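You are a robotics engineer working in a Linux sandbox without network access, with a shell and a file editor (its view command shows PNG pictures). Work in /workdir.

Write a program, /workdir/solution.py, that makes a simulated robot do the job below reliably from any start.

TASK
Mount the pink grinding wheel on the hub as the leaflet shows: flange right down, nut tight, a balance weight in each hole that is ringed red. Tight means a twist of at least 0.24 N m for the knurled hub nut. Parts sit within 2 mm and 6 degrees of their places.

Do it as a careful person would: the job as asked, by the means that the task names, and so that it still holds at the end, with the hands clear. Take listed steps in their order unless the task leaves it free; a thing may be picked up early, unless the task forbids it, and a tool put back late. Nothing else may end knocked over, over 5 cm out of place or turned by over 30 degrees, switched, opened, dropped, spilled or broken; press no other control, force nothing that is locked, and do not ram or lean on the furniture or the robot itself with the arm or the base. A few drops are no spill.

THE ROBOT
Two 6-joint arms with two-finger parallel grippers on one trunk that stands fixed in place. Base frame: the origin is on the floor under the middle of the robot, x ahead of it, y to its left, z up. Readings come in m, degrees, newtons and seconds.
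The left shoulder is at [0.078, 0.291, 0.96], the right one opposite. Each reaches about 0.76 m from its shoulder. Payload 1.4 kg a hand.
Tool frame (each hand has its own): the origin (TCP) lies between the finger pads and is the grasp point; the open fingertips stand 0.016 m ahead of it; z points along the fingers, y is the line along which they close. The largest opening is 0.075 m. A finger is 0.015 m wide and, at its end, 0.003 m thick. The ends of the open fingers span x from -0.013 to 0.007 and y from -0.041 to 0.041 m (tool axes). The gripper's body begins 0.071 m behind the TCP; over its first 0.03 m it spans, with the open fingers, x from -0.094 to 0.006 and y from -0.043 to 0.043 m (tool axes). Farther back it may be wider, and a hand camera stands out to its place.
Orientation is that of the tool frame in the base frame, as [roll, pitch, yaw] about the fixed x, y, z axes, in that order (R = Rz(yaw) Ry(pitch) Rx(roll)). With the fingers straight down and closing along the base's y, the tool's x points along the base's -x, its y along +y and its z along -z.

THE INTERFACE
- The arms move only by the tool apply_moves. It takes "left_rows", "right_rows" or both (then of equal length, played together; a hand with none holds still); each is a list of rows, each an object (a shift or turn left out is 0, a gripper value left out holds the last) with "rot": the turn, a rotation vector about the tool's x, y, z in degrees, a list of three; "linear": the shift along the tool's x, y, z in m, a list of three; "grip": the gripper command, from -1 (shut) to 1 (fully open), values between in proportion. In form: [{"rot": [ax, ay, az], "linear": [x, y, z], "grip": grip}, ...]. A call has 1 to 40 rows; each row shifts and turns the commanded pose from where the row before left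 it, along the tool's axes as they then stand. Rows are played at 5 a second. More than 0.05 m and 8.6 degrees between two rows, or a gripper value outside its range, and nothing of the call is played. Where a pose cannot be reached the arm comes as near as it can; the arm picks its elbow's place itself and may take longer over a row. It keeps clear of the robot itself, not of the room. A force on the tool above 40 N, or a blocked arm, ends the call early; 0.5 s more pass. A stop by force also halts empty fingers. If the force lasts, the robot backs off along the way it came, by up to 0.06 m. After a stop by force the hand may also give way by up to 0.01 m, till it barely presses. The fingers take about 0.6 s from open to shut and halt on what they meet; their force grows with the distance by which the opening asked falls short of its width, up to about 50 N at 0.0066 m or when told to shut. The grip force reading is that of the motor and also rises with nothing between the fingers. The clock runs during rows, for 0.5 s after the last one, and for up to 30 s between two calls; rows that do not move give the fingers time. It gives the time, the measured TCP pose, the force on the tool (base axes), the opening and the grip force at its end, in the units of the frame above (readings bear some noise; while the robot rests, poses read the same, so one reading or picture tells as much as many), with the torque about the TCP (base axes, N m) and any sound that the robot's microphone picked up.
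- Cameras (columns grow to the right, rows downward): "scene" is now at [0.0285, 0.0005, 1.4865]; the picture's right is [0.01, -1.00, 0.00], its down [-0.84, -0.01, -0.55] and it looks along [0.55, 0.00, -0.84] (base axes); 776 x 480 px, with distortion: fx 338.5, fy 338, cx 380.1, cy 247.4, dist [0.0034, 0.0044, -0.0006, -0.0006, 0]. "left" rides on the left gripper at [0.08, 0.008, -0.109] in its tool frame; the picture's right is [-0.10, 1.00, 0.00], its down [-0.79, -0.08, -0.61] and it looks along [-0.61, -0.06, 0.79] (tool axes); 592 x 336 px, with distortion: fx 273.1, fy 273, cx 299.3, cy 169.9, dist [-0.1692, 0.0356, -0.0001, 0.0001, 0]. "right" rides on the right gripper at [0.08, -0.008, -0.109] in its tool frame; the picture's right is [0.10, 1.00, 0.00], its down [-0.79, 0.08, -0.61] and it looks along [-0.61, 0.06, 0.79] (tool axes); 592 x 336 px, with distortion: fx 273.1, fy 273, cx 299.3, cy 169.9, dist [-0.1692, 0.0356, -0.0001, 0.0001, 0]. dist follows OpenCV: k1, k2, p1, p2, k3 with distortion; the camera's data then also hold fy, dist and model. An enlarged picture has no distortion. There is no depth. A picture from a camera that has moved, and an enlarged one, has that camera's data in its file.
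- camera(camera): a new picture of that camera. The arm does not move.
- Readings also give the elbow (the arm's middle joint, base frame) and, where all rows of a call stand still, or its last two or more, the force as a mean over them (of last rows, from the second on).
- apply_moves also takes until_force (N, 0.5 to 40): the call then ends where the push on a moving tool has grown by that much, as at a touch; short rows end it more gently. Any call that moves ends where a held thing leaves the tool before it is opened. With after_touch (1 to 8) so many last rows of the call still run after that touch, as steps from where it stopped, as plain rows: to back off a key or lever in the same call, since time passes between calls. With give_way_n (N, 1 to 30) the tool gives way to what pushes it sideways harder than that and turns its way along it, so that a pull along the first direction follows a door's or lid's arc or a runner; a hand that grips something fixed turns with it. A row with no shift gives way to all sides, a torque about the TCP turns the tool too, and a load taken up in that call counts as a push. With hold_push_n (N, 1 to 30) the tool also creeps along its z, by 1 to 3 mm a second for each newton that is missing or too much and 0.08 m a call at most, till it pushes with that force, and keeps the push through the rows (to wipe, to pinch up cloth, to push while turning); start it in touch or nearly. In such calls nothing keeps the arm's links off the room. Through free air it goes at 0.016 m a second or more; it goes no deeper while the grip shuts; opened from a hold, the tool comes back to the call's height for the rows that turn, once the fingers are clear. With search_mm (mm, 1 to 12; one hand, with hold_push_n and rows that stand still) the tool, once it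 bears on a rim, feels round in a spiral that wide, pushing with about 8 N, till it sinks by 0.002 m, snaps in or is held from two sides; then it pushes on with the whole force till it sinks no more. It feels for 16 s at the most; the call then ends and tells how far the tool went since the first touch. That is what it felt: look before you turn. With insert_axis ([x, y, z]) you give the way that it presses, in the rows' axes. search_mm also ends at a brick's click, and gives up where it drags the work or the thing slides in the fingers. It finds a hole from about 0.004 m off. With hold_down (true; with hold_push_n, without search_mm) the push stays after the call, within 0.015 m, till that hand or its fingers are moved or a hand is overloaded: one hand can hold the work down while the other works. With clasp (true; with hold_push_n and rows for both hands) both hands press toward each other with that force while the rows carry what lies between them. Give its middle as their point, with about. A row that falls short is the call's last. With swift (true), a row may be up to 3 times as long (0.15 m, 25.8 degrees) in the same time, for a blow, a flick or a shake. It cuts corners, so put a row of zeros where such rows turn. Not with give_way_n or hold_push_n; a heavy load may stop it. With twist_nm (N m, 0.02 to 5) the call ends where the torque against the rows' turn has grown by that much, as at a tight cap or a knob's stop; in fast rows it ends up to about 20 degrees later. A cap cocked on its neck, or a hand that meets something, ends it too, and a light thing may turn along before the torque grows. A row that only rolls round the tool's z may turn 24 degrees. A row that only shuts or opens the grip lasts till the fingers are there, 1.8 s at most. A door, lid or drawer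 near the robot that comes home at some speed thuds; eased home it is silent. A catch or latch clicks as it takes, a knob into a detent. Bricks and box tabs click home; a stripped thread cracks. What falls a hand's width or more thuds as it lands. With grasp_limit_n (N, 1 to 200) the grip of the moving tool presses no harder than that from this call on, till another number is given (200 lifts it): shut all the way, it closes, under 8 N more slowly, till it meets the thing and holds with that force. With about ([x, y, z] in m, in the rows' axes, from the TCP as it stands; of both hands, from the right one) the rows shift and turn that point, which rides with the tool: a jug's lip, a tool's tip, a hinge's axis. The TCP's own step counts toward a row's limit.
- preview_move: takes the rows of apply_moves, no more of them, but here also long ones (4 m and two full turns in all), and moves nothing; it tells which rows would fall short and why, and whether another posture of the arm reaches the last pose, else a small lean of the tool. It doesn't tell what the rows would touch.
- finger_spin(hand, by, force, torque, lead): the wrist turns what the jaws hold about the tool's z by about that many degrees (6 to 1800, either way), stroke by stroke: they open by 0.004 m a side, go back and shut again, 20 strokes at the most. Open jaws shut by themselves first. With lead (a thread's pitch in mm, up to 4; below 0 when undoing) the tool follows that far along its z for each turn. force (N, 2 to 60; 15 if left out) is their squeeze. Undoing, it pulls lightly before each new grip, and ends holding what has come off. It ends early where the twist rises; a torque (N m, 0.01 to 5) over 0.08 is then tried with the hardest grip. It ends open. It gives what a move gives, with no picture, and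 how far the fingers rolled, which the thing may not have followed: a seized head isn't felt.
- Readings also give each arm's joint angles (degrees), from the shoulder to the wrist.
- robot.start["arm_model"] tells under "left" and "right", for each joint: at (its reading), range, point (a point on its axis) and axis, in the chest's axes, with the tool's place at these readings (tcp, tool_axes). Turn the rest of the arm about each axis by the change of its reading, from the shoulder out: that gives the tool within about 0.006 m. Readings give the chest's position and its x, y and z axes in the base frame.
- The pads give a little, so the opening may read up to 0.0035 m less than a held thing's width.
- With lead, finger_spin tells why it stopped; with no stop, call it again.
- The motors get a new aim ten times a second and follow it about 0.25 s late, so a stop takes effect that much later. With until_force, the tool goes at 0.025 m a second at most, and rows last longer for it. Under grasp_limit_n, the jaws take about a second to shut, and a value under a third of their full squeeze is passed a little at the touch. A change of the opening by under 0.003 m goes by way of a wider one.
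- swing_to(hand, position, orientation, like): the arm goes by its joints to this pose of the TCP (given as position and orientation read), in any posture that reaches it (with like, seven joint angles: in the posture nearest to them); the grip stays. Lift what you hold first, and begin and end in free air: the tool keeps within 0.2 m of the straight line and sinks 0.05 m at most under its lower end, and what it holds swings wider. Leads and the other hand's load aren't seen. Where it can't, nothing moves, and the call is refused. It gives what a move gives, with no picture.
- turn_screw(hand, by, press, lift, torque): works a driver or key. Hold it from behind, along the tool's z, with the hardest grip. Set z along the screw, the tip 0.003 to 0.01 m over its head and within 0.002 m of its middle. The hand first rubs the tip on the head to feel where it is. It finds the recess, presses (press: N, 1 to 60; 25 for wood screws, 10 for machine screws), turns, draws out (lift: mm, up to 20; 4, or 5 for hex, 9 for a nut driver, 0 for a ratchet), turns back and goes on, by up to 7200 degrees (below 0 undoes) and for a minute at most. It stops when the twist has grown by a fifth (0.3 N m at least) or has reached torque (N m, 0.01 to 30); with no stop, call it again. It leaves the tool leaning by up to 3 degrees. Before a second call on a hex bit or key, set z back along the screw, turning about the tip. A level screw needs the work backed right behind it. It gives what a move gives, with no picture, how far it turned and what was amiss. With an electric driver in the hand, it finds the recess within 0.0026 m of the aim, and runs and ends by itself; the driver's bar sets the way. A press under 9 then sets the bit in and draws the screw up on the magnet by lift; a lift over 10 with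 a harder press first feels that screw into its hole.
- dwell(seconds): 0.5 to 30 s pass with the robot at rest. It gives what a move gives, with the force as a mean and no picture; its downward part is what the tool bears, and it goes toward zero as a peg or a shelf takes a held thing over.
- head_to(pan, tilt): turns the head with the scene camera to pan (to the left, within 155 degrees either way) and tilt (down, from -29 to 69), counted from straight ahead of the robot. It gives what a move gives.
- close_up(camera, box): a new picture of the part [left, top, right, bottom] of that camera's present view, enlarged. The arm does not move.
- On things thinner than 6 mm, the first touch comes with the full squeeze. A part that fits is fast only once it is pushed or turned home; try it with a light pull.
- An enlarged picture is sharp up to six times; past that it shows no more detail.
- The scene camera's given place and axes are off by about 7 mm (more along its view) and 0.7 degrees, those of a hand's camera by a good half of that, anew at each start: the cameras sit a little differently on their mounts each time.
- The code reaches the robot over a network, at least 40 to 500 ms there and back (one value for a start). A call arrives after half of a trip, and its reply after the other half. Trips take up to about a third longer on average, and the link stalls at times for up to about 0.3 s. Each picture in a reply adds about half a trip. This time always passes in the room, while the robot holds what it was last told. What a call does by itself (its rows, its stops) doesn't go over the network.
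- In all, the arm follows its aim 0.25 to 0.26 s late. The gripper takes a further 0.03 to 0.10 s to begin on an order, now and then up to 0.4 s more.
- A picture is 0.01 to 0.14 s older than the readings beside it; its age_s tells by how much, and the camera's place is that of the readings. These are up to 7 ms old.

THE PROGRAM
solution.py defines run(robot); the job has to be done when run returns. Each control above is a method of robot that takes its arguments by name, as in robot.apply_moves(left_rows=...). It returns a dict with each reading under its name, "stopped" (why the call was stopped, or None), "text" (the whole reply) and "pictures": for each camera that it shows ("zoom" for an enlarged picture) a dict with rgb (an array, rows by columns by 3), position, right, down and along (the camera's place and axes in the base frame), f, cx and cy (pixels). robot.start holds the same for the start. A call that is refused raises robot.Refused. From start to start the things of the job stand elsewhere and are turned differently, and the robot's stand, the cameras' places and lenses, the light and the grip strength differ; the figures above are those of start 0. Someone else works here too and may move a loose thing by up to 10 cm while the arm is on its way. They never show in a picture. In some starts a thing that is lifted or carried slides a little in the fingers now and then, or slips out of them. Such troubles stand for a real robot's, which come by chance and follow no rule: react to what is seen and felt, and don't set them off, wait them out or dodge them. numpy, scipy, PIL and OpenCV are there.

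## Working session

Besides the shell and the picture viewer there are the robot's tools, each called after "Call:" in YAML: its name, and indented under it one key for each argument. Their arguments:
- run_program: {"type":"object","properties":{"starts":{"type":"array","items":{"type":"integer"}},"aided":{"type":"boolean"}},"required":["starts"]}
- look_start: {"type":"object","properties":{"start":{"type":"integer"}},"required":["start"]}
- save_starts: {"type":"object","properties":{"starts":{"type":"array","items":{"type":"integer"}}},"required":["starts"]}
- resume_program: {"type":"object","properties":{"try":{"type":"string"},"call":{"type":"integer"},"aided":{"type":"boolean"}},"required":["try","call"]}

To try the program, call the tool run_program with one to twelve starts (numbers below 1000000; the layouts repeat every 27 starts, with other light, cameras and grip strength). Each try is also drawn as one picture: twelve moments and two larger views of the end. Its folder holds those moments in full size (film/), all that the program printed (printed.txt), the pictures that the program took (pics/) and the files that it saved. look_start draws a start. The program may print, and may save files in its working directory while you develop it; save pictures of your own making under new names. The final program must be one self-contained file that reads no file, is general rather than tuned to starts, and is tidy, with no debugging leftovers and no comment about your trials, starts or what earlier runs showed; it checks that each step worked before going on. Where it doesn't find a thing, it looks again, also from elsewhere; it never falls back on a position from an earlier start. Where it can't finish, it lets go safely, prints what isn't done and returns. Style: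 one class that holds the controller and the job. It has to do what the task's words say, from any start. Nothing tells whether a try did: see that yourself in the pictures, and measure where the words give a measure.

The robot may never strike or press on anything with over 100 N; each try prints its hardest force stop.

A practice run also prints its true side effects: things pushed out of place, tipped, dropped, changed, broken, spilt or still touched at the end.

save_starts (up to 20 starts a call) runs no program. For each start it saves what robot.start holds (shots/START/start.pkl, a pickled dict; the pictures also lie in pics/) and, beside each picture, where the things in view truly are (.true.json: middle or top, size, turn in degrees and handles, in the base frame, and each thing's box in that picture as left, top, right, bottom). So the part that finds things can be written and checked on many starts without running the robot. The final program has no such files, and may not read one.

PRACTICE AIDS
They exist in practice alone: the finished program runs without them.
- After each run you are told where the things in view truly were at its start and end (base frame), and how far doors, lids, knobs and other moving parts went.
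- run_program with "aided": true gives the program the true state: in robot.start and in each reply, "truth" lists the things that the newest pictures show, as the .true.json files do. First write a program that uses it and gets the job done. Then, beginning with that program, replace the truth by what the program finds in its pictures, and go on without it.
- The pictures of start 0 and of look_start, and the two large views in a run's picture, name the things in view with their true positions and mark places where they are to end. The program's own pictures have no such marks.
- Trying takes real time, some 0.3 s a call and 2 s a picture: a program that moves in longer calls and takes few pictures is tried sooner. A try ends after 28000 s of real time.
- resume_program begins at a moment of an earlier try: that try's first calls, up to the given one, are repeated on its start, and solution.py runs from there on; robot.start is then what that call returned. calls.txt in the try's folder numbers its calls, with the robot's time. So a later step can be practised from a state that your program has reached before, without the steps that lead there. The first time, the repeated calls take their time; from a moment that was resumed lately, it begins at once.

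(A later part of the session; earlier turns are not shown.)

```bash
cd /workdir; cat src/e_look.py src/f_plan.py
```

```text
    # ------------------------------------------------------------ looking

    def bodies(self, names, without=None):
        return [(self.shapes[name], self.poses[name]) for name in names if name != without]

    def zoom(self, arm, middle, radius):
        """Enlarged view of a ball around middle, by an arm's camera or (None) the scene's."""
        whole = dict(arm.lens, pose=self.tool(arm) @ arm.lens['pose']) if arm else self.scene
        size = np.array(whole['rgb'].shape[1::-1])
        depth = max((middle - whole['pose'][:3, 3]) @ whole['pose'][:3, 2], 0.05)
        half = size * np.clip(radius * whole['f'] / depth / size[1], 1 / 12, 0.48)
        centre = np.clip(project(whole, middle), half, size - half)
        box = np.r_[centre - half, centre + half].round().astype(int).tolist()
        picture = self.robot.close_up(camera=arm.name if arm else 'scene', box=box)
        view = dict(picture['pictures']['zoom'], pose=whole['pose'], arm=arm, depth=depth)
        view['fingers'] = np.zeros(view['rgb'].shape[:2], np.uint8)
        for hand in [arm] if arm else self.arms:
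            for piece in hand_pieces(self.opening(hand))[:-2 if arm else None]:
                view['fingers'] |= patch(view, project(view, carry(self.tool(hand), piece)))
        return view

    def zoom_on(self, arm, body, pose, span):
        points = carry(pose, part_points(body))
        middle = (points.min(0) + points.max(0)) / 2
        return self.zoom(arm, middle, norm(points - middle, axis=1).max() + span)

    def overview(self, pan):
        """Parks the arms and pictures the part of the bench that they can reach."""
        for arm in self.arms:
            self.park(arm)
        self.note(self.robot.head_to(pan=pan, tilt=55))
        self.scene = as_view(self.robot.camera(camera='scene')['pictures']['scene'])
        return self.zoom(None, np.array([0.5, 0.05, self.bench]), 0.3)

    @staticmethod
    def restings(name):
        """Poses in which a part may rest over a point of the bench, the usual ones first."""
        spin, slope = np.random.uniform(-6, 6, 2)    # so that each look tries other angles
        spins = turn('z', spin + np.arange(0, 360, 12))
        propped = np.vstack(spins[:, None] @ turn('y', slope + np.arange(12, 80, 12)))
        propped[:, 2, 3] = propped[:, 2, :3] @ (-0.0625, 0, 0.008)
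        return dict(
            hub=[[turn('z', 180)]],
            wheel=[shift(z=0.074) @ turn('z', np.arange(0, 180, 4)) @ turn('y', 90),
                   [shift(z=0.008)], propped],
            flange=[spins[:4], [shift(z=0.022) @ turn('x', 180)],
                    shift(z=0.038) @ spins @ turn('y', 90)],
            nut=[[np.eye(4)]],
            weight=[[np.eye(4)], spins @ shift(-0.014, 0, 0.006) @ turn('y', 90)])[kind(name)]

    def examine(self, name, view, pixel):
        """The pose of a part at a spot of a wide view; None unless it shows there clearly."""
        _, height, span = CUES[kind(name)]
        body, spot = self.shapes[name], on_level(view, pixel, self.bench + height)
        for radius, top in LEDGES[:len(self.mounted)] if kind(name) == 'weight' else ():
            raised = on_level(view, pixel, self.bench + top + height)
            if norm((raised - self.poses['hub'][:3, 3])[:2]) < radius:
                spot = raised
        close = self.zoom(view['arm'], spot, 1.9 * span)
        prior = belief((30, 30, 4) if span < 0.02 else 30, (1.5, 1.5, 30))
        stack, fits = self.bodies(['hub', *self.mounted] if self.mounted else []), []
        for restings in self.restings(name):
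            guesses = [shift(*spot - (0, 0, height)) @ resting for resting in restings]
            cradled = name == 'wheel' and tilt(guesses[0]) > 80
            others = [(CRADLE, shift(*guesses[0][:3, 3]))] if cradled else stack
            pose, matched, _ = locate([close], body, guesses, span, prior, others)
            if body['mark'] and tilt(pose) > 45:    # so few edges are easily matched by chance
                matched *= 0 if mere_lines(close, pose, others) else 0.75
            elif body['mark']:
                pose = face_mark(close, body, pose)
                pose, matched, _ = refine([close], body, pose, upright(pose), prior, others)
            if kind(name) in PROOFS:
                colour, points, strength = PROOFS[kind(name)]
                shown = sample(tint(close, colour, 3), project(close, carry(pose, points)))
                matched *= np.clip(np.median(shown) / strength, 0, 1)
            fits.append((pose, matched))
            if matched > 0.7:
                break
        pose, matched = max(fits, key=lambda fit: fit[1])
        hidden = visible(close, carry(pose, part_points(body)), stack).mean() < 0.4
        if name == 'flange' and tilt(pose) < 45:
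            hidden = not boss_shows(close, pose, stack)
        return None if hidden or matched < MATCHED else pose

    def find(self, name, view):
        """Looks for a part among the blobs of its colours that nothing known explains."""
        places = on_level(view, np.indices(view['rgb'].shape[1::-1]).T, self.bench)[..., :2]
        free = np.any([norm(places - arm.base[:2], axis=2) < 0.78 for arm in self.arms], 0)
        free &= view['fingers'] == 0
        if view['arm']:
            free &= norm(places - self.poses['hub'][:2, 3], axis=2) < 0.22
        else:
            free &= ~self.leaflet(view)
        for other, pose in self.poses.items():
            if kind(name) != 'weight' or kind(other) == 'weight':    # it may lie on the others
                free &= ~patch(view, project(view, carry(pose, part_points(self.shapes[other]))))
        for colour, radius in CUES[kind(name)][0].items():
            for pixel in spots(tint(view, colour) * free, radius * view['f'] / view['depth'], 5):
                pose = self.examine(name, view, pixel)
                if pose is not None:
                    self.poses[name] = pose
                    return True
        return False

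    @staticmethod
    def leaflet(view):
        """Mask of the white card that stands behind the work."""
        grey = tint(view, (-1, 1, 0), 1.5)
        bright = cv2.morphologyEx(tint(view, (0, 1, 0)), cv2.MORPH_TOPHAT, np.ones((61, 61)))
        white = (grey > np.percentile(grey, 85) - 0.1) & (bright > 0.3)
        white[0] = True    # closes the outline where the picture cuts it
        cards = regions(white, 61)
        return patch(view, cards[0]) if cards else np.zeros(white.shape, bool)

    def survey(self):
        """Finds the hub, how far the job has got, the loose parts and what else is in the way."""
        self.poses = {name: pose for name, pose in self.poses.items()
                      if name in ('hub', *self.mounted)}
        for self.pan in (self.pan, 20, -20, 0):    # the view that finds the hub sets the frame
            view = self.overview(self.pan)
            if 'hub' in self.poses or self.find('hub', view):
                break
        else:
            raise RuntimeError('the hub is nowhere to be seen')
        self.bench = self.poses['hub'][2, 3]
        self.take_stock()
        for name in PARTS:
            if name not in self.poses:
                self.find(name, view)
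        self.note_clutter(view)

    def search(self, name):
        """Looks for a missing part farther to the sides, and behind the hub with each hand."""
        for side, arm in enumerate(self.arms):
            outward = np.array([0, np.sign(arm.base[1]), 0])
            behind = self.poses['hub'][:3, 3] + (0.05, 0, 0) + 0.05 * outward
            if self.find(name, self.zoom(None, behind + 0.3 * outward, 0.3)):
                return
            azimuths, leans = np.mgrid[-90:91:10, 10:41:15].reshape(2, -1)
            poses = shift(*behind + 0.08 * outward + (0, 0, 0.17)) @ leaning(azimuths, leans)
            costs = self.awkwardness(None, poses, 0.075)[side]
            costs += (leans + azimuths * outward[1]) / 10
            self.grip(arm, 0.075)
            self.travel(arm, self.nearest_joints(arm, poses[costs.argmin()]))
            with suppress(RuntimeError):
                self.take_bearings(arm, 0.015)
            found = self.find(name, self.zoom(arm, behind, 0.12))
            self.park(arm)
            if found:
                return
        raise RuntimeError(f'the {name} is nowhere to be seen')

    def note_clutter(self, view):
        """Covers the leaflet, the block and the wheel's cradle with posts."""
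        card = self.leaflet(view)
        foot = [(u, np.flatnonzero(card[:, u])[-1]) for u in np.flatnonzero(card.any(0))[::20]]
        self.clutter = [(x + 0.025 + height / 3, y, 0.03, self.bench + height + 0.04)
                        for x, y, _ in on_level(view, np.reshape(foot, (-1, 2)), self.bench)
                        for height in (0, 0.08, 0.16, 0.24)]
        wood = tint(view, WOOD, 2) - tint(dict(rgb=cv2.medianBlur(view['rgb'], 101)), WOOD)
        wood = (wood - np.median(wood) > 0.26) & ~card
        for body, pose in self.bodies(self.mounted):
            wood &= ~patch(view, project(view, carry(pose, part_points(body))))
        for block in regions(wood, 21)[:4]:
            rim = on_level(view, block[::9], self.bench + 0.022)
            self.clutter += [(x, y, 0.004, z) for x, y, z in rim]
            for name in (self.poses.keys() - self.mounted) & {*PARTS[3:]}:    # may stand in it
                foot = on_level(view, project(view, self.poses[name][:3, 3]), self.bench + 0.015)
                if (ConvexHull(rim[:, :2]).equations @ (*foot[:2], 1)).max() < -0.008:
                    self.poses[name][:3, 3] = foot
        if 'wheel' in self.poses and tilt(self.poses['wheel']) > 80:
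            self.cradle = [(*carry(self.poses['wheel'], (0, y, z))[:2], 0.016, self.bench + top)
                           for y in np.linspace(-0.052, 0.052, 7)
                           for side, top in ((0.008, 0.044), (0.026, 0.012)) for z in (-side, side)]
        self.clutter += self.cradle

    def take_stock(self):
        """Counts the next part as mounted if the scene camera shows it in its place."""
        if 'flange' in self.mounted:    # it may turn within its play
            self.poses['flange'] = self.inspect('flange')[0]
        for name in PARTS[len(self.mounted):][:1]:
            pose, down = self.inspect(name)
            if pose is not None:
                self.poses[name] = pose
            self.threaded = down and name == 'nut'
            if down and (name != 'nut' or self.tight):
                self.mounted.append(name)
        if 'flange' in self.mounted and not self.ringed:
            self.find_rings()

    def inspect(self, name):
        """A part's pose on the hub (None if it isn't there), and whether it is down."""
        seat, body, top = self.seat(name), self.shapes[name], RIMS[kind(name)][0][0] / 1000
        others = self.bodies(['hub', *self.mounted], name)
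        guesses, degrees = [shift(z=top / 2) @ seat], 0.2
        if name in ('wheel', 'flange') and name not in self.mounted:    # these can jam askew
            spins, degrees = turn('z', np.arange(0, 360, 60)), 10
            guesses += list(guesses[0] @ spins @ turn('x', 12) @ inv(spins))
        view = self.zoom_on(None, body, guesses[0], top / 3)
        spread = degrees, degrees, 3
        pose, _, _ = locate([view], body, guesses, top / 2, belief(10, spread), others)
        ray = (pose - view['pose'])[:3, 3]
        pose = shift(*ray * ((seat - pose)[:2, 3] @ ray[:2]) / (ray[:2] @ ray[:2])) @ pose
        pose, matched, _ = refine([view], body, pose, pose, belief((0.05, 2, 5), spread), others)
        _, aside, height = (pose - seat)[:3, 3] * 1000
        there = matched > 0.55 and abs(aside) < 1.5 + 150 * top
        if name in self.mounted or there and -4 < height < DEPTHS[kind(name)][2] and tilt(pose) < 3:
            rest = shift(z=height / 1000 * (name == 'nut' and not self.tight))
            return seat @ rest @ turn('z', heading(inv(seat) @ pose)), True
        if body['mark']:
            pose = face_mark(view, body, pose, 3)
        return pose if there and height > 0 else None, False

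    def find_rings(self):
        """Notes which holes of the mounted flange are ringed red."""
        pose = self.poses['flange']
        circle = carry(turn('z', np.arange(0, 360, 20)), [(5.2, 0, 10)])[:, 0]
        reds = redness(self.zoom_on(None, self.shapes['flange'], pose, 0.005), pose,
                       [circle + (x, y, 0) for x, y in FLANGE_HOLES])
        order = np.argsort(reds)
        if reds[order[-2]] < reds[order[-3]] + 0.1:
            raise RuntimeError('the red rings do not show')
        self.ringed = [FLANGE_HOLES[i] for i in order[-2:]]

    def calibrate(self, arm):
        """Learns from the fingers where the camera sits, and from the hub where the arm is."""
        self.grip(arm, 0.075)
        hub, body = self.poses['hub'], self.shapes['hub']
        azimuths, leans = np.meshgrid(np.arange(-90, 91, 5), (20, 30, 40))
        poses = shift(*hub[:3, 3] + (0, 0, 0.06)) @ leaning(azimuths, leans) @ shift(0.03, 0, -0.17)
        for roll in (-30, 30, 0, -50, 50):
            options = self.joints_for(arm, poses).reshape(-1, 6)
            ease = np.minimum(margin(options), 15) - np.nan_to_num(abs(options[:, 5] - roll))
            self.travel(arm, options[ease.argmax()])
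            if not arm.sightings and not self.find_fingers(arm):
                continue
            wrist = self.tool(arm) @ inv(HAND)
            errors = [0] if arm.sightings else [-12, -6, 0, 6, 12]
            guesses = [wrist @ turn('x', x) @ turn('y', y) @ inv(wrist) @ hub
                       for x in errors for y in errors]
            for view_span, span in ((0.04 + max(errors) / 300, 0.03), (0.005, 0.005)):
                view = self.zoom_on(arm, body, np.mean(guesses, 0), view_span)
                seen, matched, _ = locate([view], body, guesses, span, belief(30, 6))
                guesses = [face_mark(view, body, seen)]
            dot, *beside = redness(view, seen, carry(turn('z', [0, -14, 14]), [(40, 0, 12.4)]))
            if matched > 0.6 and dot > max(beside) + 0.15:    # the wheel may hide the dot
                self.reconcile(arm, seen, hub)
            if len(arm.sightings) == 2:
                break
        self.park(arm)
        if not arm.sightings:
            raise RuntimeError(f'the {arm.name} camera does not find the hub')

    def find_fingers(self, arm):
        tool = self.tool(arm)
        view = self.zoom(arm, carry(tool, (-0.01, 0, -0.01)), 0.036)
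        view.pop('fingers')
        seen, matched, _ = locate([view], finger_shape(self.opening(arm)), [tool], 0.025,
                                  belief(10, 0.1))
        if matched > MATCHED:
            arm.lens['pose'] = inv(seen) @ view['pose']
        return matched > MATCHED

    def reconcile(self, arm, seen, known):
        """Fits the arm's joint zeros and place to all its sightings of things known."""
        arm.sightings.append((self.joints(arm), inv(self.tool(arm)) @ seen, known))
        scale = 1 / np.r_[[0.002] * 3, np.radians([0.6] * 3)]

        def misfit(x):
            return np.concatenate([x[:3] / 0.4, x[3:6] / 3, x[6:] / 0.012] + [
                gap(shift(*x[6:]) @ forward(arm, joints + x[:6]) @ relative, pose) * scale
                for joints, relative, pose in arm.sightings])

        best = least_squares(misfit, np.zeros(9)).x
        arm.zero = best[:6]
        arm.offset = arm.stand = shift(*best[6:])

    # ------------------------------------------------------------ planning

    def awkwardness(self, name, poses, opening, rise=0.05):
        """For each arm, the cost of working at tool poses: near joint limits or other things."""
        stations = np.array([poses, poses @ shift(z=-0.035), shift(z=rise) @ poses])
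        costs = np.zeros((len(self.arms), *poses.shape[:-2]))
        for arm, cost in zip(self.arms, costs):
            joints = self.joints_for(arm, stations)
            spare = np.fmin(margin(joints).min(0), 500 * pedestal_gap(arm, joints[0]) - 2)
            cost += np.exp((8 - spare) / 3.5)
            near = spare > -15
            if near.any():
                room = self.room(arm, joints[:, near], opening, name, 0.15).min(0)
                stretch = np.exp((45 - joints[0, near, 2]) / 8)
                cost[near] += (np.exp((0.004 - room) / 0.002) + stretch
                               + ((joints[0, near, 4:] / (70, 120)) ** 2).sum(1))
        return costs

    def plan(self, name, manner):
        """Cheapest way to carry a part: cost, manner, arm, grasp, and the part's pose at the end.

        Only the flange has to end at a given turn. It, or a weight that has fallen over, may be
        set down on the way for a new grip.
        """
        start = self.poses[name]
        lying = manner == 'weight' and tilt(start) > 45
        options, lean_costs = grasps(manner, lying)
        seats, cants = shift(z=0.037 * (manner == 'ring')) @ self.seat(name) @ options, [0]
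        if manner == 'wheel':
            cants = [0, -5, 5]    # the play in its cradle extends the reach
            # Unless it hangs straight down it swivels; held aslant it leaves room under the hand.
            lean_costs = lean_costs + (norm((start @ options - start)[..., :2, 3], axis=2)
                                       * (tilt(start) > 45) / 0.012) ** 2
            seats = seats @ turn('x', 3 * seats[..., 2, 1])
            seats[..., 2, 3] += 0.009
        taking = np.min([self.awkwardness(name, start @ options @ turn('x', cant), OPENINGS[manner])
                         + abs(cant) for cant in cants], 0)
        for tool in self.missed:    # another side may show the part better
            taking *= 1 + (norm((start @ options - tool) * (1, 1, 1, 30), axis=(2, 3)) < 0.7)
        giving = self.awkwardness(name, seats, RELEASES[manner]) + lean_costs
        ways = [(seats, giving, turns, 0) for turns in range(len(options))]
        if name == 'flange':    # its turn is known only while it stands upright
            ways = ways[:1] if tilt(start) < 45 else []
        onward = giving.min(1, keepdims=True) if lying else giving
        for spot in self.free_spots(name) if lying or name == 'flange' else ():
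            for resting in self.restings(name)[1][::3] if lying else [np.eye(4)]:
                stops = spot @ resting @ options
                stopping = self.awkwardness(name, stops, OPENINGS[kind(name)])
                ways += [(stops, stopping + lean_costs * (not lying), turns,
                          10 + (np.roll(stopping, -turns, 1) + onward).min())
                         for turns in range(1 if lying else len(options))]
        totals = np.array([taking + np.roll(costs, -turns, 1) + rest
                           for _, costs, turns, rest in ways])
        way, arm, i, j = np.unravel_index(totals.argmin(), totals.shape)
        tools, _, turns, _ = ways[way]
        end = np.roll(tools, -turns, 0)[i, j] @ inv(options[i, j])
        return totals.min(), manner, self.arms[arm], options[i, j], end

    def pair_weights(self):
        """Pairs the two weights with the two holes in the easier way."""
        weights = self.poses.keys() & PARTS[3:]
        pairings, costs = (self.ringed, self.ringed[::-1]), []
        for self.ringed in pairings:
            costs.append(sum(self.plan(name, 'weight')[0] for name in weights))
        self.ringed = pairings[np.argmin(costs)]

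    def space(self, name, places):
        """How far each place on the bench lies from all things but one."""
        parts = [posts_of(body, pose) for body, pose in self.bodies(self.poses, name)]
        posts = np.array(sum(parts, self.clutter))
        return (norm(places[:, None, :2] - posts[:, :2], axis=2) - posts[:, 2]).min(1)

    def plan_slide(self):
        """Best way to draw the flange nearer, fingertips in its bore: cost, arm and tool poses."""
        pose, ways = upright(self.poses['flange']), []
        azimuths, leans, rolls = np.mgrid[0:360:10, 20:56:5, -90:91:45].reshape(3, -1)
        hooks = (pose @ shift(z=0.021) @ leaning(azimuths, leans) @ turn('z', rolls)
                 @ shift(0.002, 0, -0.012))
        hooking, grips = self.awkwardness('flange', hooks, 0, 0.02), pose @ grasps('flange')[0]
        for step in 0.06 * turn('z', np.arange(0, 360, 20))[:, :3, 0]:
            spaces = self.space('flange', pose[:3, 3] + np.linspace(0, step, 4))
            costs = (hooking + self.awkwardness('flange', shift(*step) @ hooks, 0, 0.02)
                     + self.awkwardness('flange', shift(*step) @ grips, OPENINGS['flange']).min()
                     + UNSAFE * (spaces.min() < min(spaces[0], 0.045)))
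            side, i = np.unravel_index(costs.argmin(), costs.shape)
            tools = [shift(z=0.012), np.eye(4), shift(*step)] @ hooks[i]
            ways.append((costs.min(), self.arms[side], tools))
        return min(ways, key=lambda way: way[0])

    def plan_turning(self):
        """Best way to turn the flange right side up: cost, arm, grasp, hold and pose at the end."""
        turns, slopes = np.mgrid[0:360:10, 25:46:5].reshape(2, -1)
        rims = turn('z', turns) @ shift(-0.038, 0, 0.01) @ turn('y', -slopes) @ shift(z=-0.014)
        tipped = turn('z', turns) @ shift(0.038) @ turn('y', slopes) @ shift(-0.038)
        ends, ways = np.vstack([spot @ tipped for spot in self.free_spots('flange')]), []
        for pinch in leaning(0, 90) @ turn('z', [-90, 90]) @ shift(0.002, 0, -0.005):
            grips, hold = rims @ pinch, inv(shift(-0.038, 0, 0.005) @ pinch)
            taking = self.awkwardness('flange', self.poses['flange'] @ grips, OPENINGS['disc'])
            giving = self.awkwardness('flange', ends @ inv(hold), RELEASES['disc'])
            giving += 20 * (1 - ends[:, 2, 2])    # the flatter, the softer it lands
            ways += [(take.min() + give.min(), arm, grips[take.argmin()], hold, ends[give.argmin()])
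                     for arm, take, give in zip(self.arms, taking, giving)]
        return min(ways, key=lambda way: way[0])

    def free_spots(self, name):
        """Places around the hub, in easy reach, where the scene camera shows plain bench."""
        grid = np.mgrid[-1:1:21j, -1:1:21j, :1].reshape(3, -1).T
        disc = grid[norm(grid, axis=1) < 1]
        places = self.poses['hub'][:3, 3] + 0.25 * disc
        pixels = project(self.scene, places[:, None] + 0.055 * disc)
        plain = np.all([np.ptp(sample(tint(self.scene, mix), pixels), axis=1) < most
                        for mix, most in (((1, 0, 0), 0.45), (BLUE, 0.2))], 0)
        space = self.space(name, places)
        reach = np.max([norm(places - arm.base, axis=1) for arm in self.arms], 0)
        order = np.argsort(0.1 * reach - np.minimum(space, 0.075))
        places = places[order][(plain & (space > 0.05))[order]]
        for _ in range(5):
            if len(places):
                yield shift(*places[0])
                places = places[norm(places - places[0], axis=1) > 0.08]

    def seat(self, name):
        if kind(name) == 'weight':
            x, y = np.divide(self.ringed[PARTS.index(name) - 3], 1000)
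            return self.poses['flange'] @ shift(x, y, SEATS['weight'] - SEATS['flange'])
        return self.poses['hub'] @ shift(z=SEATS[name])
```

```bash
cd /workdir; cat src/g_handle.py src/h_nut.py src/i_job.py; cat tools/dev.py
```

```text
    # ------------------------------------------------------------ handling

    def home_in(self, arm, name, span):
        """Ties the arm to a loose part by a look with its camera."""
        body, pose = self.shapes[name], self.poses[name]
        others = self.bodies(self.poses, name)
        if name == 'wheel' and tilt(pose) > 80:
            others.append((CRADLE, shift(*pose[:3, 3])))
        view = self.zoom_on(arm, body, pose, span)
        seen, matched, _ = locate([view], body, [pose], span, belief(span * 1000, 1.5), others)
        correction = shift(*(pose - seen)[:3, 3])
        view['pose'], seen = correction @ view['pose'], correction @ seen
        if name == 'flange' and tilt(seen) < 45 and boss_shows(view, seen, others):
            seen = face_mark(view, body, seen, 3)
        if matched < MATCHED or np.degrees(norm(gap(pose, seen)[3:])) > 12:
            raise RuntimeError(f'the {name} is not where it was')
        arm.offset = correction @ arm.offset

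    def pick(self, arm, name, manner, grasp, span):
        """Grips a part that lies within span of where it was seen."""
        self.grip(arm, 0.075)
        wanted = self.poses[name] @ grasp
        self.missed.append(wanted)
        goal, short = [self.tool(arm, self.nearest_joints(arm, wanted @ shift(z=z)))
                       for z in (0, -0.035)]
        lookout = shift(z=0.02) @ short
        edge_on = manner == 'wheel'    # from the grasp itself its face does not show
        if edge_on:
            lookout = shift(z=0.03) @ lookout @ shift(y=0.09 * np.sign(goal[2, 1] - goal[0, 1] / 2))
        look = None if edge_on else lambda: self.home_in(arm, name, 0.008)
        self.travel(arm, self.nearest_joints(arm, lookout))
        self.home_in(arm, name, span)
        self.grip(arm, OPENINGS[manner])
        self.straight(arm, short)
        self.settle(arm, short, 2.5, 5, look=look)
        arm.engaged = True
        self.straight(arm, goal @ shift(z=-0.001))
        self.settle(arm, goal, 1.5 if edge_on else 0.8, look=look)
        self.grip(arm, 0)
        if abs(self.opening(arm) + 0.001 - WIDTHS[manner]) > 0.003:
            raise RuntimeError(f'the fingers missed the {name}')
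        self.missed.clear()
        arm.held, arm.manner, arm.hold = name, manner, inv(grasp)
        arm.origin = arm.offset, arm.hold, self.tool(arm) @ arm.hold

    def lift(self, arm, height):
        """Raises the held part to that height; a flange also comes out from under the wheel."""
        goal = self.tool(arm) @ arm.hold
        away = (goal - self.poses['hub'])[:2, 3]
        if arm.held == 'flange' and goal[2, 3] < self.bench + 0.05 and norm(away) < 0.115:
            goal[:2, 3] += away * (0.115 / norm(away) - 1)
        goal[2, 3] = height
        for _ in range(3):
            if (self.tool(arm) @ arm.hold)[2, 3] < height - 0.008:
                self.straight(arm, goal @ inv(arm.hold))

    def take_bearings(self, arm, span):
        """Ties the arm to the hub by a look at it and at what is on it."""
        body, hub, stack = self.shapes['hub'], self.poses['hub'], ['hub', *self.mounted[:2]]
        if 'flange' in stack:    # its holes show the turn
            hub = self.poses['flange'] @ shift(z=-SEATS['flange'])
        # The turn about the hub doesn't always show; this keeps it from drifting.
        arm.offset = hub @ turn('z', -heading(arm.offset) / 5) @ inv(hub) @ arm.offset
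        for name in stack[1:]:
            body = stacked(body, self.shapes[name], SEATS[name] * 1000)
        others = [(self.shapes[name], self.tool(arm) @ arm.hold if name == arm.held else pose)
                  for name, pose in self.poses.items() if name not in stack]
        for span in (span, 3 * span):
            views = [self.zoom_on(arm, self.shapes[stack[-1]], self.poses[stack[-1]], span)]
            guesses = hub @ turn('z', [0, -8, 8] if 'flange' in stack and span > 0.01 else [0])
            prior = belief(span * 1000, 1)
            seen, matched, _ = locate(views, body, guesses, span, prior, others)
            top = seen @ shift(z=SEATS['flange'])
            if 'flange' in stack:    # the wheel has play, so the last word goes to the flange
                top, _, _ = refine(views, self.shapes['flange'], top, top, prior,
                                   [*others, (body, seen)], [3] * 3)
            if matched > MATCHED:
                arm.offset = hub @ shift(z=SEATS['flange']) @ inv(top) @ arm.offset
                return
        raise RuntimeError(f'the {arm.name} camera does not find the hub')

    def check_hold(self, arm, span):
        """Finds how the part now lies in the fingers."""
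        body, tool = self.shapes[arm.held], self.tool(arm)
        guess = tool @ arm.hold
        others = self.bodies(['hub', *self.mounted])
        # The hand's camera sees a wheel edge on, and behind a ring it can't see the hub.
        cameras = dict(wheel=[None, arm], ring=[None]).get(arm.manner, [arm])
        for span, swivels, least in ((span, [0], MATCHED), (0.02, range(-30, 31, 15), GLIMPSED)):
            views = [self.zoom_on(camera, body, guess, span) for camera in cameras]
            prior = belief((span * 1000, 1.5, span * 1000), (3, 8, 3), tool)
            pose, matched, _ = locate(views, body, tool @ turn('y', swivels) @ arm.hold, span,
                                      prior, others)
            if matched > least:
                unseen = 0 if body['mark'] else heading(inv(guess) @ pose)    # a round part's turn
                arm.hold = inv(tool) @ pose @ turn('z', -unseen)
                return
        raise RuntimeError(f'the {arm.held} does not show in the fingers')

    def sight(self, arm):
        """Takes a fresh look at the held part, and at the hub unless the part hides it."""
        if arm.manner != 'ring':
            with suppress(RuntimeError):
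                self.take_bearings(arm, 0.005)
        self.check_hold(arm, 0.005)

    def sunk(self, arm, rim):
        """Millimetres by which the held part is past a rim; at most zero if it is beside it."""
        away = (self.tool(arm) @ arm.hold - rim)[:3, 3] * 1000
        beside = norm(away[:2]) > 2 + 6 * RIMS[kind(arm.held)][0][2]
        return min(-away[2], 0) if beside else -away[2]

    def on_hub(self, arm, depth=PAST):
        top = shift(z=RIMS[kind(arm.held)][0][0] / 1000)
        return self.sunk(arm, top @ self.seat(arm.held)) > depth

    def enter(self, arm, rim, across):
        """Lines the held part up over a rim that it meets in that pose, and lets it past."""
        def look():
            self.sight(arm)
            if was_on and not self.on_hub(arm, 0):
                raise RuntimeError(f'the {arm.held} has come off again')

        was_on, angle = self.on_hub(arm), (1.5, 1.5, 10 if arm.held == 'wheel' else 1.5)
        for _ in range(5):
            above = shift(*(0, 0, -0.001) - self.dip_step(arm, 0.0045)[1]) @ rim
            self.settle(arm, above, across, 2.5, angle, look)
            for depth in (0.012, 0.021, 0.03):    # the shoulder may stick
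                self.dip(arm, depth)
                self.sight(arm)
                if self.sunk(arm, rim) > -0.6:
                    break
            for depth, push, mouth in ((0, 2.5, -9), (0.004, 4, 0.7)):
                if mouth < self.sunk(arm, rim) < PAST:
                    self.work_in(arm, shift(z=-depth) @ self.tool(arm) @ arm.hold, push)
                    self.sight(arm)
            if self.sunk(arm, rim) > PAST:
                return self.ease(arm)
            self.straight(arm, shift(z=0.012) @ self.tool(arm))
        raise RuntimeError(f'the {arm.held} does not go on')

    @staticmethod
    def unload(arm):
        """Forgets the hand's load; gives its name."""
        name, arm.held, arm.hold = arm.held, None, np.eye(4)
        arm.bias, arm.doubt = np.zeros(6), np.tile(np.eye(2) * 0.1, (6, 1, 1))
        return name

    def release(self, arm):
        self.poses[arm.held] = self.tool(arm) @ arm.hold
        self.ease(arm)
        self.unload(arm)
        self.ease(arm)
        self.grip(arm, RELEASES[arm.manner])
        self.back_out(arm)

    def back_out(self, arm):
        self.straight(arm, self.tool(arm) @ shift(z=-0.035))
        arm.engaged = False

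    def place(self, arm, end):
        """Carries the held part to the hub and lets it down as far as it goes."""
        seat, (aim, enough, _) = self.seat(arm.held), DEPTHS[kind(arm.held)]
        end = shift(*(seat - end)[:3, 3]) @ end
        rims = [(shift(*self.poses['hub'][:2, 0] * aside / 1000, height / 1000) @ end, across)
                for height, aside, across in RIMS[kind(arm.held)]]
        over = shift(z=0.025) @ rims[0][0] @ inv(arm.hold)
        arm.offset = arm.stand
        self.travel(arm, self.nearest_joints(arm, shift(z=0.03) @ over))
        self.straight(arm, over)
        self.take_bearings(arm, 0.015)
        self.check_hold(arm, 0.015)
        for rim, across in rims:
            self.enter(arm, rim, across)
        self.sight(arm)
        for _ in range(3):
            if (self.tool(arm) @ arm.hold - seat)[2, 3] > enough / 1000:
                self.work_in(arm, shift(z=aim / 1000) @ end)
                self.sight(arm)
        if not self.on_hub(arm):
            raise RuntimeError(f'the {arm.held} has come off again')
        self.release(arm)

    def hang_up(self, arm, end):
        """Lets a wheel that is held as a ring down over the stud, and leaves it to slide on."""
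        aside = 0.07 * (end @ inv(arm.hold) - end)[:2, 3]    # room for the finger in its bore
        rim = shift(*aside, RIMS['wheel'][0][0] / 1000 - 0.037) @ end
        arm.offset = arm.stand
        self.travel(arm, self.nearest_joints(arm, shift(z=0.04) @ rim @ inv(arm.hold)))
        self.enter(arm, rim, 1.2)
        self.work_in(arm, shift(*aside) @ end)
        self.release(arm)

    def press_home(self, name):
        """Presses on a part that has jammed askew, with a fingertip on either side of the shaft."""
        pose, (options, lean_costs) = self.poses[name], grasps('nut')
        tools = shift(*pose[:3, 3] + (0, 0, 0.018)) @ options
        uphill = np.abs(tools[..., :2, 1] @ pose[:2, 2]) / (norm(pose[:2, 2]) + 0.01)
        costs = self.awkwardness(name, tools, 0.056) + lean_costs - 5 * uphill
        side, i, j = np.unravel_index(costs.argmin(), costs.shape)
        self.press(self.arms[side], name, 0.056, tools[i, j], tools[i, j])

    def press(self, arm, name, opening, start, *tools):
        """Lines the tool up at start, then bears down on a part through the further poses."""
        self.grip(arm, 0.056)
        self.travel(arm, self.nearest_joints(arm, shift(z=0.06) @ start))
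        self.home_in(arm, name, 0.02)
        self.grip(arm, opening)
        self.settle(arm, self.tool(arm, self.nearest_joints(arm, shift(z=0.05) @ start)), 3, 5)
        self.settle(arm, start, 2, 3, look=lambda: self.home_in(arm, name, 0.008))
        for tool in tools:
            self.work_in(arm, tool, 5)
        self.straight(arm, shift(z=0.06) @ self.tool(arm))

    def set_down(self, arm, pose):
        """Puts the held part down on the bench or in its cradle, feeling for it."""
        self.travel(arm, self.nearest_joints(arm, shift(z=0.06) @ pose @ inv(arm.hold)))
        for aside in (0, 0.002, -0.002, 0.004, -0.004) if arm.held == 'wheel' else ():
            self.settle(arm, shift(z=0.04) @ pose @ shift(z=aside), 0.7, 3, 0.7)
            self.dip(arm, 0.03)
            if (self.tool(arm) @ arm.hold - pose)[2, 3] < 0.026:    # it has found the slot
                break
        self.straight(arm, shift(z=0.015) @ pose @ inv(arm.hold))
        for depth in (0, 0.007, 0.014, 0.021):
            self.work_in(arm, shift(z=-depth) @ pose)
            height = (self.tool(arm) @ arm.hold - pose)[2, 3]
            if height > 0.005 - depth:
                break
        if height > 0.02:
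            raise RuntimeError(f'something is under the {arm.held}')
        self.release(arm)

    def deliver(self, arm, end):
        """Lifts the held part and takes it to the hub, or to a stopover on the bench."""
        self.lift(arm, self.poses[arm.held][2, 3] + 0.055)
        if arm.manner == 'ring':
            self.hang_up(arm, end)
        elif norm((end - self.seat(arm.held))[:2, 3]) < 0.01:
            self.place(arm, end)
        else:
            self.set_down(arm, end)

    def turn_over(self, span):
        """Pinches the capsized flange at its rim and lays it down right side up."""
        cost, arm, grasp, hold, end = self.plan_turning()
        if cost > UNSAFE:
            raise RuntimeError('there is no safe way to turn the flange over')
        self.pick(arm, 'flange', 'disc', grasp, span)
        arm.hold = hold    # the pinch tips it into line with the fingers
        self.deliver(arm, end)

    # ------------------------------------------------------------ the nut

    def longest_stroke(self):
        """The arm, and its grasps in clockwise order, that turn the nut farthest in one go."""
        options, lean_costs = grasps('nut')
        free = self.awkwardness('nut', self.poses['nut'] @ options, OPENINGS['nut'], 0.02) < 4
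        strokes = []
        for arm, first, lean in np.argwhere(free):
            turns = first - np.arange(len(options))
            turns = turns[:free[arm, turns, lean].argmin()]
            merit = len(turns) - 3 * lean_costs[lean]
            strokes.append((merit, self.arms[arm], options[turns, lean]))
        if not strokes:
            raise RuntimeError('neither hand has room to turn the nut')
        return max(strokes, key=lambda stroke: stroke[0])[1:]

    def regrip(self, arm, grips):
        """Goes round the nut to the first of the grasps and grips it; gives their tool poses."""
        poses = self.poses['nut'] @ grips
        reached = norm(poses - self.tool(arm), axis=(1, 2)).argmin()
        self.follow(arm, self.joints_for(arm, poses[reached::-1]))
        self.settle(arm, poses[0], 2.5, 2, 3, lambda: self.follow_nut(arm))
        self.grip(arm, 0)
        if abs(self.opening(arm) - WIDTHS['nut']) > 0.003:
            raise RuntimeError('the fingers missed the nut')
        return shift(z=-0.001) @ self.poses['nut'] @ grips

    def ungrip(self, arm):
        self.ease(arm)
        self.grip(arm, OPENINGS['nut'])

    def twist_to(self, arm, poses, limit):
        """Turns the gripped nut through tool poses or till the torque grows by limit; gives it."""
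        commands, _ = self.lead(arm, np.vstack([self.joints(arm), self.joints_for(arm, poses)]))
        rows = self.pace(arm, commands[1:], 1) + commands[-1:] * 2
        before, middle = self.tool(arm), inv(poses[len(poses) // 2])
        stopped = self.play(arm, rows, twist_nm=limit)
        self.turned += heading(before @ middle) - heading(self.tool(arm) @ middle)
        if stopped and 'torque' not in stopped:
            raise RuntimeError(f'the {arm.name} arm was {stopped}')
        return IDLE_TWIST + limit if stopped else self.state[arm.name + '_moment'][2]
< truncated lines 293-344 >
...t('nut')
        guess[2, 3] = self.poses['nut'][2, 3]
        view = self.zoom_on(arm, body, guess, 0.006)
        pose, matched, _ = locate([view], body, [guess], 0.004, belief((0.05, 0.05, 4), 0.3))
        if matched > MATCHED:
            self.poses['nut'] = pose

    # ------------------------------------------------------------ the job

    def advance(self, name, tries):
        """Does the next thing that a part needs."""
        for arm in self.arms:
            if not arm.sightings:
                self.calibrate(arm)
        if name not in self.poses:
            self.search(name)
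        if name == 'nut' and self.threaded:
            return self.screw()
        span = min(0.015 + 0.005 * tries, 0.04)
        if name == 'flange' and tilt(self.poses[name]) > 135:
            return self.turn_over(span)
        away = (self.poses[name] - self.seat(name))[:3, 3] * 1000
        if name in ('wheel', 'flange') and norm(away) < RIMS[name][-1][0] - 2:
            self.jams[name] += 1
            if self.jams[name] % 3:    # every third time it is taken off and put on anew
                return self.press_home(name)
        if name == 'first weight':
            self.pair_weights()
        on_bench = self.poses[name][2, 3] < self.bench + 0.06
        manners = ['wheel', 'ring'] if name == 'wheel' and on_bench else [kind(name)]
        cost, manner, arm, grasp, end = min(self.plan(name, manner) for manner in manners)
        if name == 'flange' and on_bench and cost > STRAINED:
            effort, hand, tools = self.plan_slide()
            if effort < min(cost, UNSAFE):
                return self.press(hand, name, 0, *tools)
        if cost > UNSAFE:
            raise RuntimeError(f'there is no safe way to grip the {name}')
        self.pick(arm, name, manner, grasp, span)
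        for last in (False, False, True):    # another go is safer than putting it back
            try:
                return self.deliver(arm, end)
            except RuntimeError:
                if last or not arm.held or self.on_hub(arm):
                    raise

    def let_go(self, arm):
        """Frees a hand after a failed step; its load stays on the hub or goes back where it was."""
        if arm.held and self.on_hub(arm):
            self.release(arm)
        elif arm.held:
            arm.offset, arm.hold, pose = arm.origin
            self.set_down(arm, pose)
        elif arm.engaged:
            arm.engaged = False    # if it can't back out, it leaves upwards
            self.grip(arm, max(self.opening(arm), min(self.opening(arm) + 0.015, 0.044)))
            self.back_out(arm)

    def give_up(self):
        for arm in self.arms:
            with suppress(*self.troubles):
                self.let_go(arm)
                self.park(arm)
            if arm.held:
                print(f'The {arm.name} hand finds no safe place for the {arm.held} and keeps it.')
        print(f'Not done: mounting the {", the ".join(PARTS[len(self.mounted):])}.')

    def work(self):
        """Looks how far the job has got and does the next step, till all parts are on."""
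        tries = dict.fromkeys(PARTS, 0)
        while len(self.mounted) < len(PARTS):
            name = PARTS[len(self.mounted)]
            if tries[name] > MOST_TRIES:
                return self.give_up()
            tries[name] += 1
            try:
                for arm in self.arms:
                    self.let_go(arm)
                self.survey()
                for name in PARTS[len(self.mounted):][:1]:
                    if tries[name] <= MOST_TRIES:
                        self.advance(name, tries[name])
            except self.troubles as problem:
                print(f'While mounting the {name}: {problem}.')
        print('Done: wheel, flange, nut and both weights are mounted.')


def run(robot):
    WheelMounter(robot).work()

# ======== dev hooks
import pickle,time,traceback,os
np.set_printoptions(precision=2,suppress=True,linewidth=200)
_LOG=[None];_N=[0];_M=[None];_FITS=[]
def log(*a):
    if _LOG[0] is None: _LOG[0]=open('log.txt','w')
    print(f'[{_N[0]} t{_M[0].state["t"] if _M[0] else 0}]',*a,file=_LOG[0],flush=True)
def mm(step): return np.r_[step[:3]*1000,np.degrees(step[3:])].round(1)
class _Count:
    def __init__(s,r): s.r=r;s.start=r.start;s.Refused=r.Refused
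    def __getattr__(s,n):
        def f(**k):
            _N[0]+=1
            r=getattr(s.r,n)(**k)
            extra=[l for l in r.get('text','').split('\n') if l and not l.startswith(('t:','stops so','left_','right_','chest','head pan','left joints','right joints'))]
            if extra and n not in('close_up','camera'): log('TEXT',n,extra)
            if r.get('truth'): s.truth=r['truth']
            return r
        return f
_init=WheelMounter.__init__
def _i(self,robot):
    _LOG[0]=None;_N[0]=0;_init(self,_Count(robot));_M[0]=self
WheelMounter.__init__=_i
_locate=locate
def locate(views,body,guesses,span,prior,others=()):
    r=_locate(views,body,guesses,span,prior,others)
    nm=([k for k,v in _M[0].shapes.items() if v is body]+['x'])[0].split()[-1]
    log('  fit',nm,'q %.2f'%r[1],'d',mm(gap(guesses[0],r[0])),'at',(r[0][:3,3]*1000).round(1),'tilt %.1f'%tilt(r[0]))
    ims=[]
    for v in views:
        im=v['rgb'][...,::-1].copy()
        for P,c in((guesses[0],(255,0,255)),(r[0],(0,255,0))):
            for u,w in outline(v,body,P,others)[1][::(3 if c[0] else 1)]:
                if 0<=u<im.shape[1]-1 and 0<=w<im.shape[0]-1: im[int(w):int(w)+2,int(u):int(u)+2]=c
        ims.append(cv2.resize(im,(592,336)) if len(views)>1 else im)
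    cv2.imwrite('fit%04d_%s.jpg'%(_N[0],nm),np.hstack(ims))
    if KEEP: pickle.dump(([{k:x for k,x in v.items() if k not in('toned','edges')} for v in views],body,guesses,span,prior,others),open('fit%04d_%s.pkl'%(_N[0],nm),'wb'))
    return r
KEEP=False
def _wrap(name,after=None,before=None):
    f=getattr(WheelMounter,name,None)
    if f is None: return
    def g(self,*a,**k):
        b=before(self,*a,**k) if before else None
        r=f(self,*a,**k)
        if after: after(self,r,b,*a,**k)
        return r
    setattr(WheelMounter,name,g)
_wrap('tap',lambda s,r,b,arm,step:log('    tap',step,'got',s.joints(arm)-b),lambda s,arm,step:s.joints(arm))
_wrap('follow',lambda s,r,b,arm,path,*a,**k:log('    follow',arm.name[0],len(np.atleast_2d(path)),s.joints(arm).round(0),'err',s.joints(arm)-np.atleast_2d(path)[-1],'bias',arm.bias.round(1),'lag',arm.friction.round(1)))
_wrap('settle',lambda s,r,b,arm,goal,*a,**k:log('  settle',_N[0]-b,'calls, left',mm(gap(s.tool(arm)@arm.hold,goal))),lambda *a,**k:_N[0])
def _sight(s,r,b,arm):
    r=s.tool(arm)@arm.hold;S=s.seat(arm.held);log('  SIGHT from seat',mm(gap(S,r))[:3],'axis',np.degrees(r[:2,2]*np.sign(r[2,2])-S[:2,2]).round(1),'yaw %.1f'%heading(inv(S)@r))
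_wrap('sight',_sight)
_wrap('dip',lambda s,r,b,arm,d:log('    dip',d,'got',s.joints(arm)-b,'lead',arm.command-s.joints(arm)-s.sag(arm,s.joints(arm))),lambda s,arm,d:s.joints(arm))
_wrap('work_in',lambda s,r,b,arm,*d:log('    work_in',d[1:],'got',s.joints(arm)-b,'lead',arm.command-s.joints(arm)-s.sag(arm,s.joints(arm))),lambda s,arm,*d:s.joints(arm))
_wrap('twist_to',lambda s,r,b,arm,p,*k:log('  TWIST',len(p),r if r is None else round(r,2),'Mz',s.state[arm.name+'_moment'][2],'turned %.0f'%s.turned,'nut h %.1f'%((s.poses['nut']-s.seat('nut'))[2,3]*1000)))
_wrap('run_down',lambda s,r,b,*a:log('RUNDOWN %.2f %.2f %.0f'%(*r,s.turned)))
_wrap('seated',lambda s,r,b,n:log('SEATED',n,r))
_wrap('grip',lambda s,r,b,arm,*a,**k:log('  grip',a,s.opening(arm),s.state[arm.name+'_grasp_force']))
_wrap('reconcile',lambda s,r,b,arm,*a:log('  reconcile',arm.zero,arm.offset[:3,3]*1000,'res',[mm(gap(s.tool(arm,q)@x,p)) for q,x,p in arm.sightings]))
for _n in('survey','calibrate','pick','place','screw','set_down','release'):
    _wrap(_n,None,lambda s,*a,_n=_n,**k:log(_n.upper(),[getattr(x,'name',x) for x in a if not isinstance(x,np.ndarray)]))
def checkpoint(m,tag):
    pickle.dump({k:v for k,v in m.__dict__.items() if k not in('robot','state','troubles')},open(f'cp_{tag}.pkl','wb'));log('CHECKPOINT',tag)
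def restore(robot,path,n=0):
    m=WheelMounter.__new__(WheelMounter);m.__dict__=pickle.load(open(path,'rb'));m.robot=_Count(robot);m.troubles=RuntimeError,robot.Refused;m.state=robot.start;_M[0]=m;_N[0]=n
    m.__dict__.setdefault('pan',0);m.__dict__.setdefault('missed',[]);m.__dict__.setdefault('turned',0);m.__dict__.setdefault('jams',dict(wheel=0,flange=0))
    for a in m.arms: a.__dict__.setdefault('manner',None)
    for a in m.arms: a.__dict__.setdefault('friction',np.array([0.45, 1.3, 0.9, 1.4, 1.2, 1.05]))
    return m
def truth(m,cam='scene',names=('wheel','flange','nut','weight')):
    r=m.robot.camera(camera=cam);t=r.get('truth') or []
    t=t['things'] if isinstance(t,dict) else t
    for x in t:
        if x['name'].split()[-1] in names: log('TRUTH',x['name'],x['centre'],'yaw',x['yaw'],'tilt',x['tilt'])
def _cp(m,tag):
    d={k:v for k,v in m.__dict__.items() if k not in('robot','state','troubles')};d['state']={k:v for k,v in m.state.items() if k!='pictures'}
    pickle.dump(d,open(f'cp{_N[0]:04d}_{tag}.pkl','wb'))
_wrap('advance',None,lambda s,name,*a:_cp(s,name.split()[0]))
import re
_play=WheelMounter.play;_take=WheelMounter.take_command;_LAST=[None]
def _p(self,arm,commands,**o):
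    _LAST[0]=np.vstack([arm.command,commands]);return _play(self,arm,commands,**o)
def _t(self,arm):
    import sys
    if sys._getframe(1).f_code.co_name=='park': return _take(self,arm)
    txt=self.state['text'];r=re.search(r'in row (\d+)',txt)
    if 'torque grew' not in txt:
        k=int(r.group(1)) if r else len(_LAST[0])-1
        log('  STOPPED at',self.joints(arm).round(1),'F',self.state[arm.name+'_wrist_force'],'rows',len(_LAST[0])-1,_LAST[0][max(k-2,0):k+1,1:4].round(1).tolist())
    _take(self,arm)
    if 'torque grew' not in txt: log('  RESYNC at',self.joints(arm).round(1),'cmd',arm.command.round(1),'F',self.state[arm.name+'_wrist_force'])
WheelMounter.play=_p;WheelMounter.take_command=_t
def resume(robot):
    """Restores whichever saved checkpoint matches the present readings."""
    import glob
    def d(f):
        s=pickle.load(open(f,'rb')).get('state')
        return 1e9 if not s else abs(s['t']-robot.start['t'])/100+sum(norm(np.subtract(s[k],robot.start[k])) for k in('left_joint angles','right_joint angles'))
    f=min(glob.glob('/workdir/data/cp/s*_[0-9]*.pkl'),key=d)
    m=restore(robot,f,int(f.split('_')[-1][:-4]));log('RESUMED',f,d(f));return m
import json
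_PL=[None]
_play2=WheelMounter.play
def _p2(self,arm,commands,**o):
    import sys
    before=self.joints(arm);c0=arm.command.copy();who=sys._getframe(1).f_code.co_name
    load=self.sag(arm,before)-arm.bias;held=arm.held;bias=arm.bias.copy();lag=arm.friction.copy()
    r=_play2(self,arm,commands,**o)
    if _PL[0] is None or _PL[0][1] is not self: _PL[0]=(open('plays.jsonl','w'),self)
    R=lambda x:np.round(x,3).tolist()
    print(json.dumps(dict(n=_N[0],who=who,arm=arm.name,before=R(before),c0=R(c0),cmds=R(np.atleast_2d(commands)),after=R(self.joints(arm)),held=held,load=R(self.sag(arm,self.joints(arm))-arm.bias),bias=R(bias),lag=R(lag),stopped=bool(r),eng=arm.engaged,F=self.state[arm.name+'_wrist_force'],M=self.state[arm.name+'_moment'])),file=_PL[0][0],flush=True)
    return r
WheelMounter.play=_p2
def fresh(robot):
    """A new controller in the middle of an earlier try."""
    s=dict(pickle.load(open('/workdir/shots/0/start.pkl','rb')));s.update(robot.start)
    s['pictures']={c:robot.camera(camera=c)['pictures'][c] for c in('left','right','scene')}
    class W:
        start=s;Refused=robot.Refused
        def __getattr__(_,n): return getattr(robot,n)
    m=WheelMounter(W())
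    for a in m.arms: _take(m,a)
    return m
def until(m,count,n=6,first=True):
    for i in range(n):
        try:
            if i or not first:
                for a in m.arms: m.let_go(a)
                m.survey()
            if len(m.mounted)>=count: break
            m.advance(PARTS[len(m.mounted)],1)
        except RuntimeError as p: log('PROBLEM',p)
    print(m.mounted)

def _insp(s,r,b,name):
    pose,down=r;q=_Q[0][1];p=_Q[0][0];S=s.seat(name);_,aside,height=(p-S)[:3,3]*1000
    log('INSPECT',name,'q %.2f aside %.1f height %.1f tilt %.1f yaw %.1f'%(q,aside,height,tilt(p),heading(inv(S)@p)))
_Q=[None];_refine=refine
def refine(*a,**k):
    _Q[0]=_refine(*a,**k);return _Q[0]
_wrap('inspect',_insp)
_PLANS=[]
_wrap('plan',lambda s,r,b,*a:_PLANS.append(r))
_wrap('plan_turning',lambda s,r,b:_PLANS.append((r[0],'disc',r[1],r[2],r[4]@inv(r[3])@inv(r[2]))))
def _plan(s,arm,name,manner,grasp,span):
    cost,_,_,_,end=[p for p in _PLANS if p[3] is grasp][-1];_PLANS.clear()
    log('PLAN',name,'%.1f'%cost,arm.name,'lean %.0f'%(180-tilt(grasp)),s.joints_for(arm,s.poses[name]@grasp).round(),s.joints_for(arm,end@grasp).round(),end[:3,3]*1000)
_wrap('pick',None,_plan)
import builtins
def print(*a,**k):
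    if 'file' not in k and _M[0]: log('PROBLEM' if str(a[0]).startswith('While') else 'SAID',' '.join(map(str,a)).split(': ')[-1])
    builtins.print(*a,**k)
def fresh_on(robot):
    """A new controller when the wheel is on already."""
    m=fresh(robot);H=m.shapes['hub'];m.shapes['hub']=dict(stacked(H,SHAPES['wheel'],70),mark=H['mark'])
    assert m.find('hub',m.overview(0));m.bench=m.poses['hub'][2,3]
    for a in m.arms: m.calibrate(a)
    m.shapes['hub']=H
    return m
def plan_capsize(m,rng,T=113,near=0.2):
    options,_=grasps('flange');leans=np.arange(-50,101,5.)
    taking=m.awkwardness('flange',m.poses['flange']@options,.05);best=None
    for _ in range(60):
        a,r=rng.uniform(0,6.28),rng.uniform(.1,near);P=m.poses['hub'][:3,3]+(r*np.cos(a),r*np.sin(a),0)
        if m.space('flange',P[None])[0]<.052 or P[0]<.36 or P[1]<-.2: continue
        ways=[]
        for j in np.flatnonzero(abs(leans)>=35):
            E=shift(*P+(0,0,.065))@turn('z',np.arange(0,360,10))@turn('y',T*np.sign(leans[j]))
            g=m.awkwardness('flange',E@options[0,j],.05)
            for k in(0,1):
                i=taking[k,:,j].argmin();ways.append((taking[k,i,j]+g[k].min(),k,options[i,j],E[g[k].argmin()]@options[0,j]@inv(options[i,j])))
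        w=min(ways,key=lambda w:w[0])
        if best is None or w[0]<best[0]: best=w
        if w[0]<25: break
    return best
def capsize(m,seed,**k):
    m.survey()
    for a in m.arms: m.calibrate(a)
    for _ in range(3):
        cost,side,grasp,end=plan_capsize(m,np.random.default_rng(seed),**k);arm=m.arms[side]
        _PLANS.append((cost,'flange',arm,grasp,end))
        try:
            m.pick(arm,"flange","flange",grasp,.02);m.lift(arm,m.bench+.07);m.travel(arm,m.nearest_joints(arm,shift(z=.06)@end@grasp));m.straight(arm,end@grasp);m.release(arm);m.park(arm);break
        except RuntimeError as p:
            log('HARNESS',p);m.let_go(arm);m.survey()
            if 'flange' not in m.poses or tilt(m.poses['flange'])>45: break
    _cp(m,'capsized')
```

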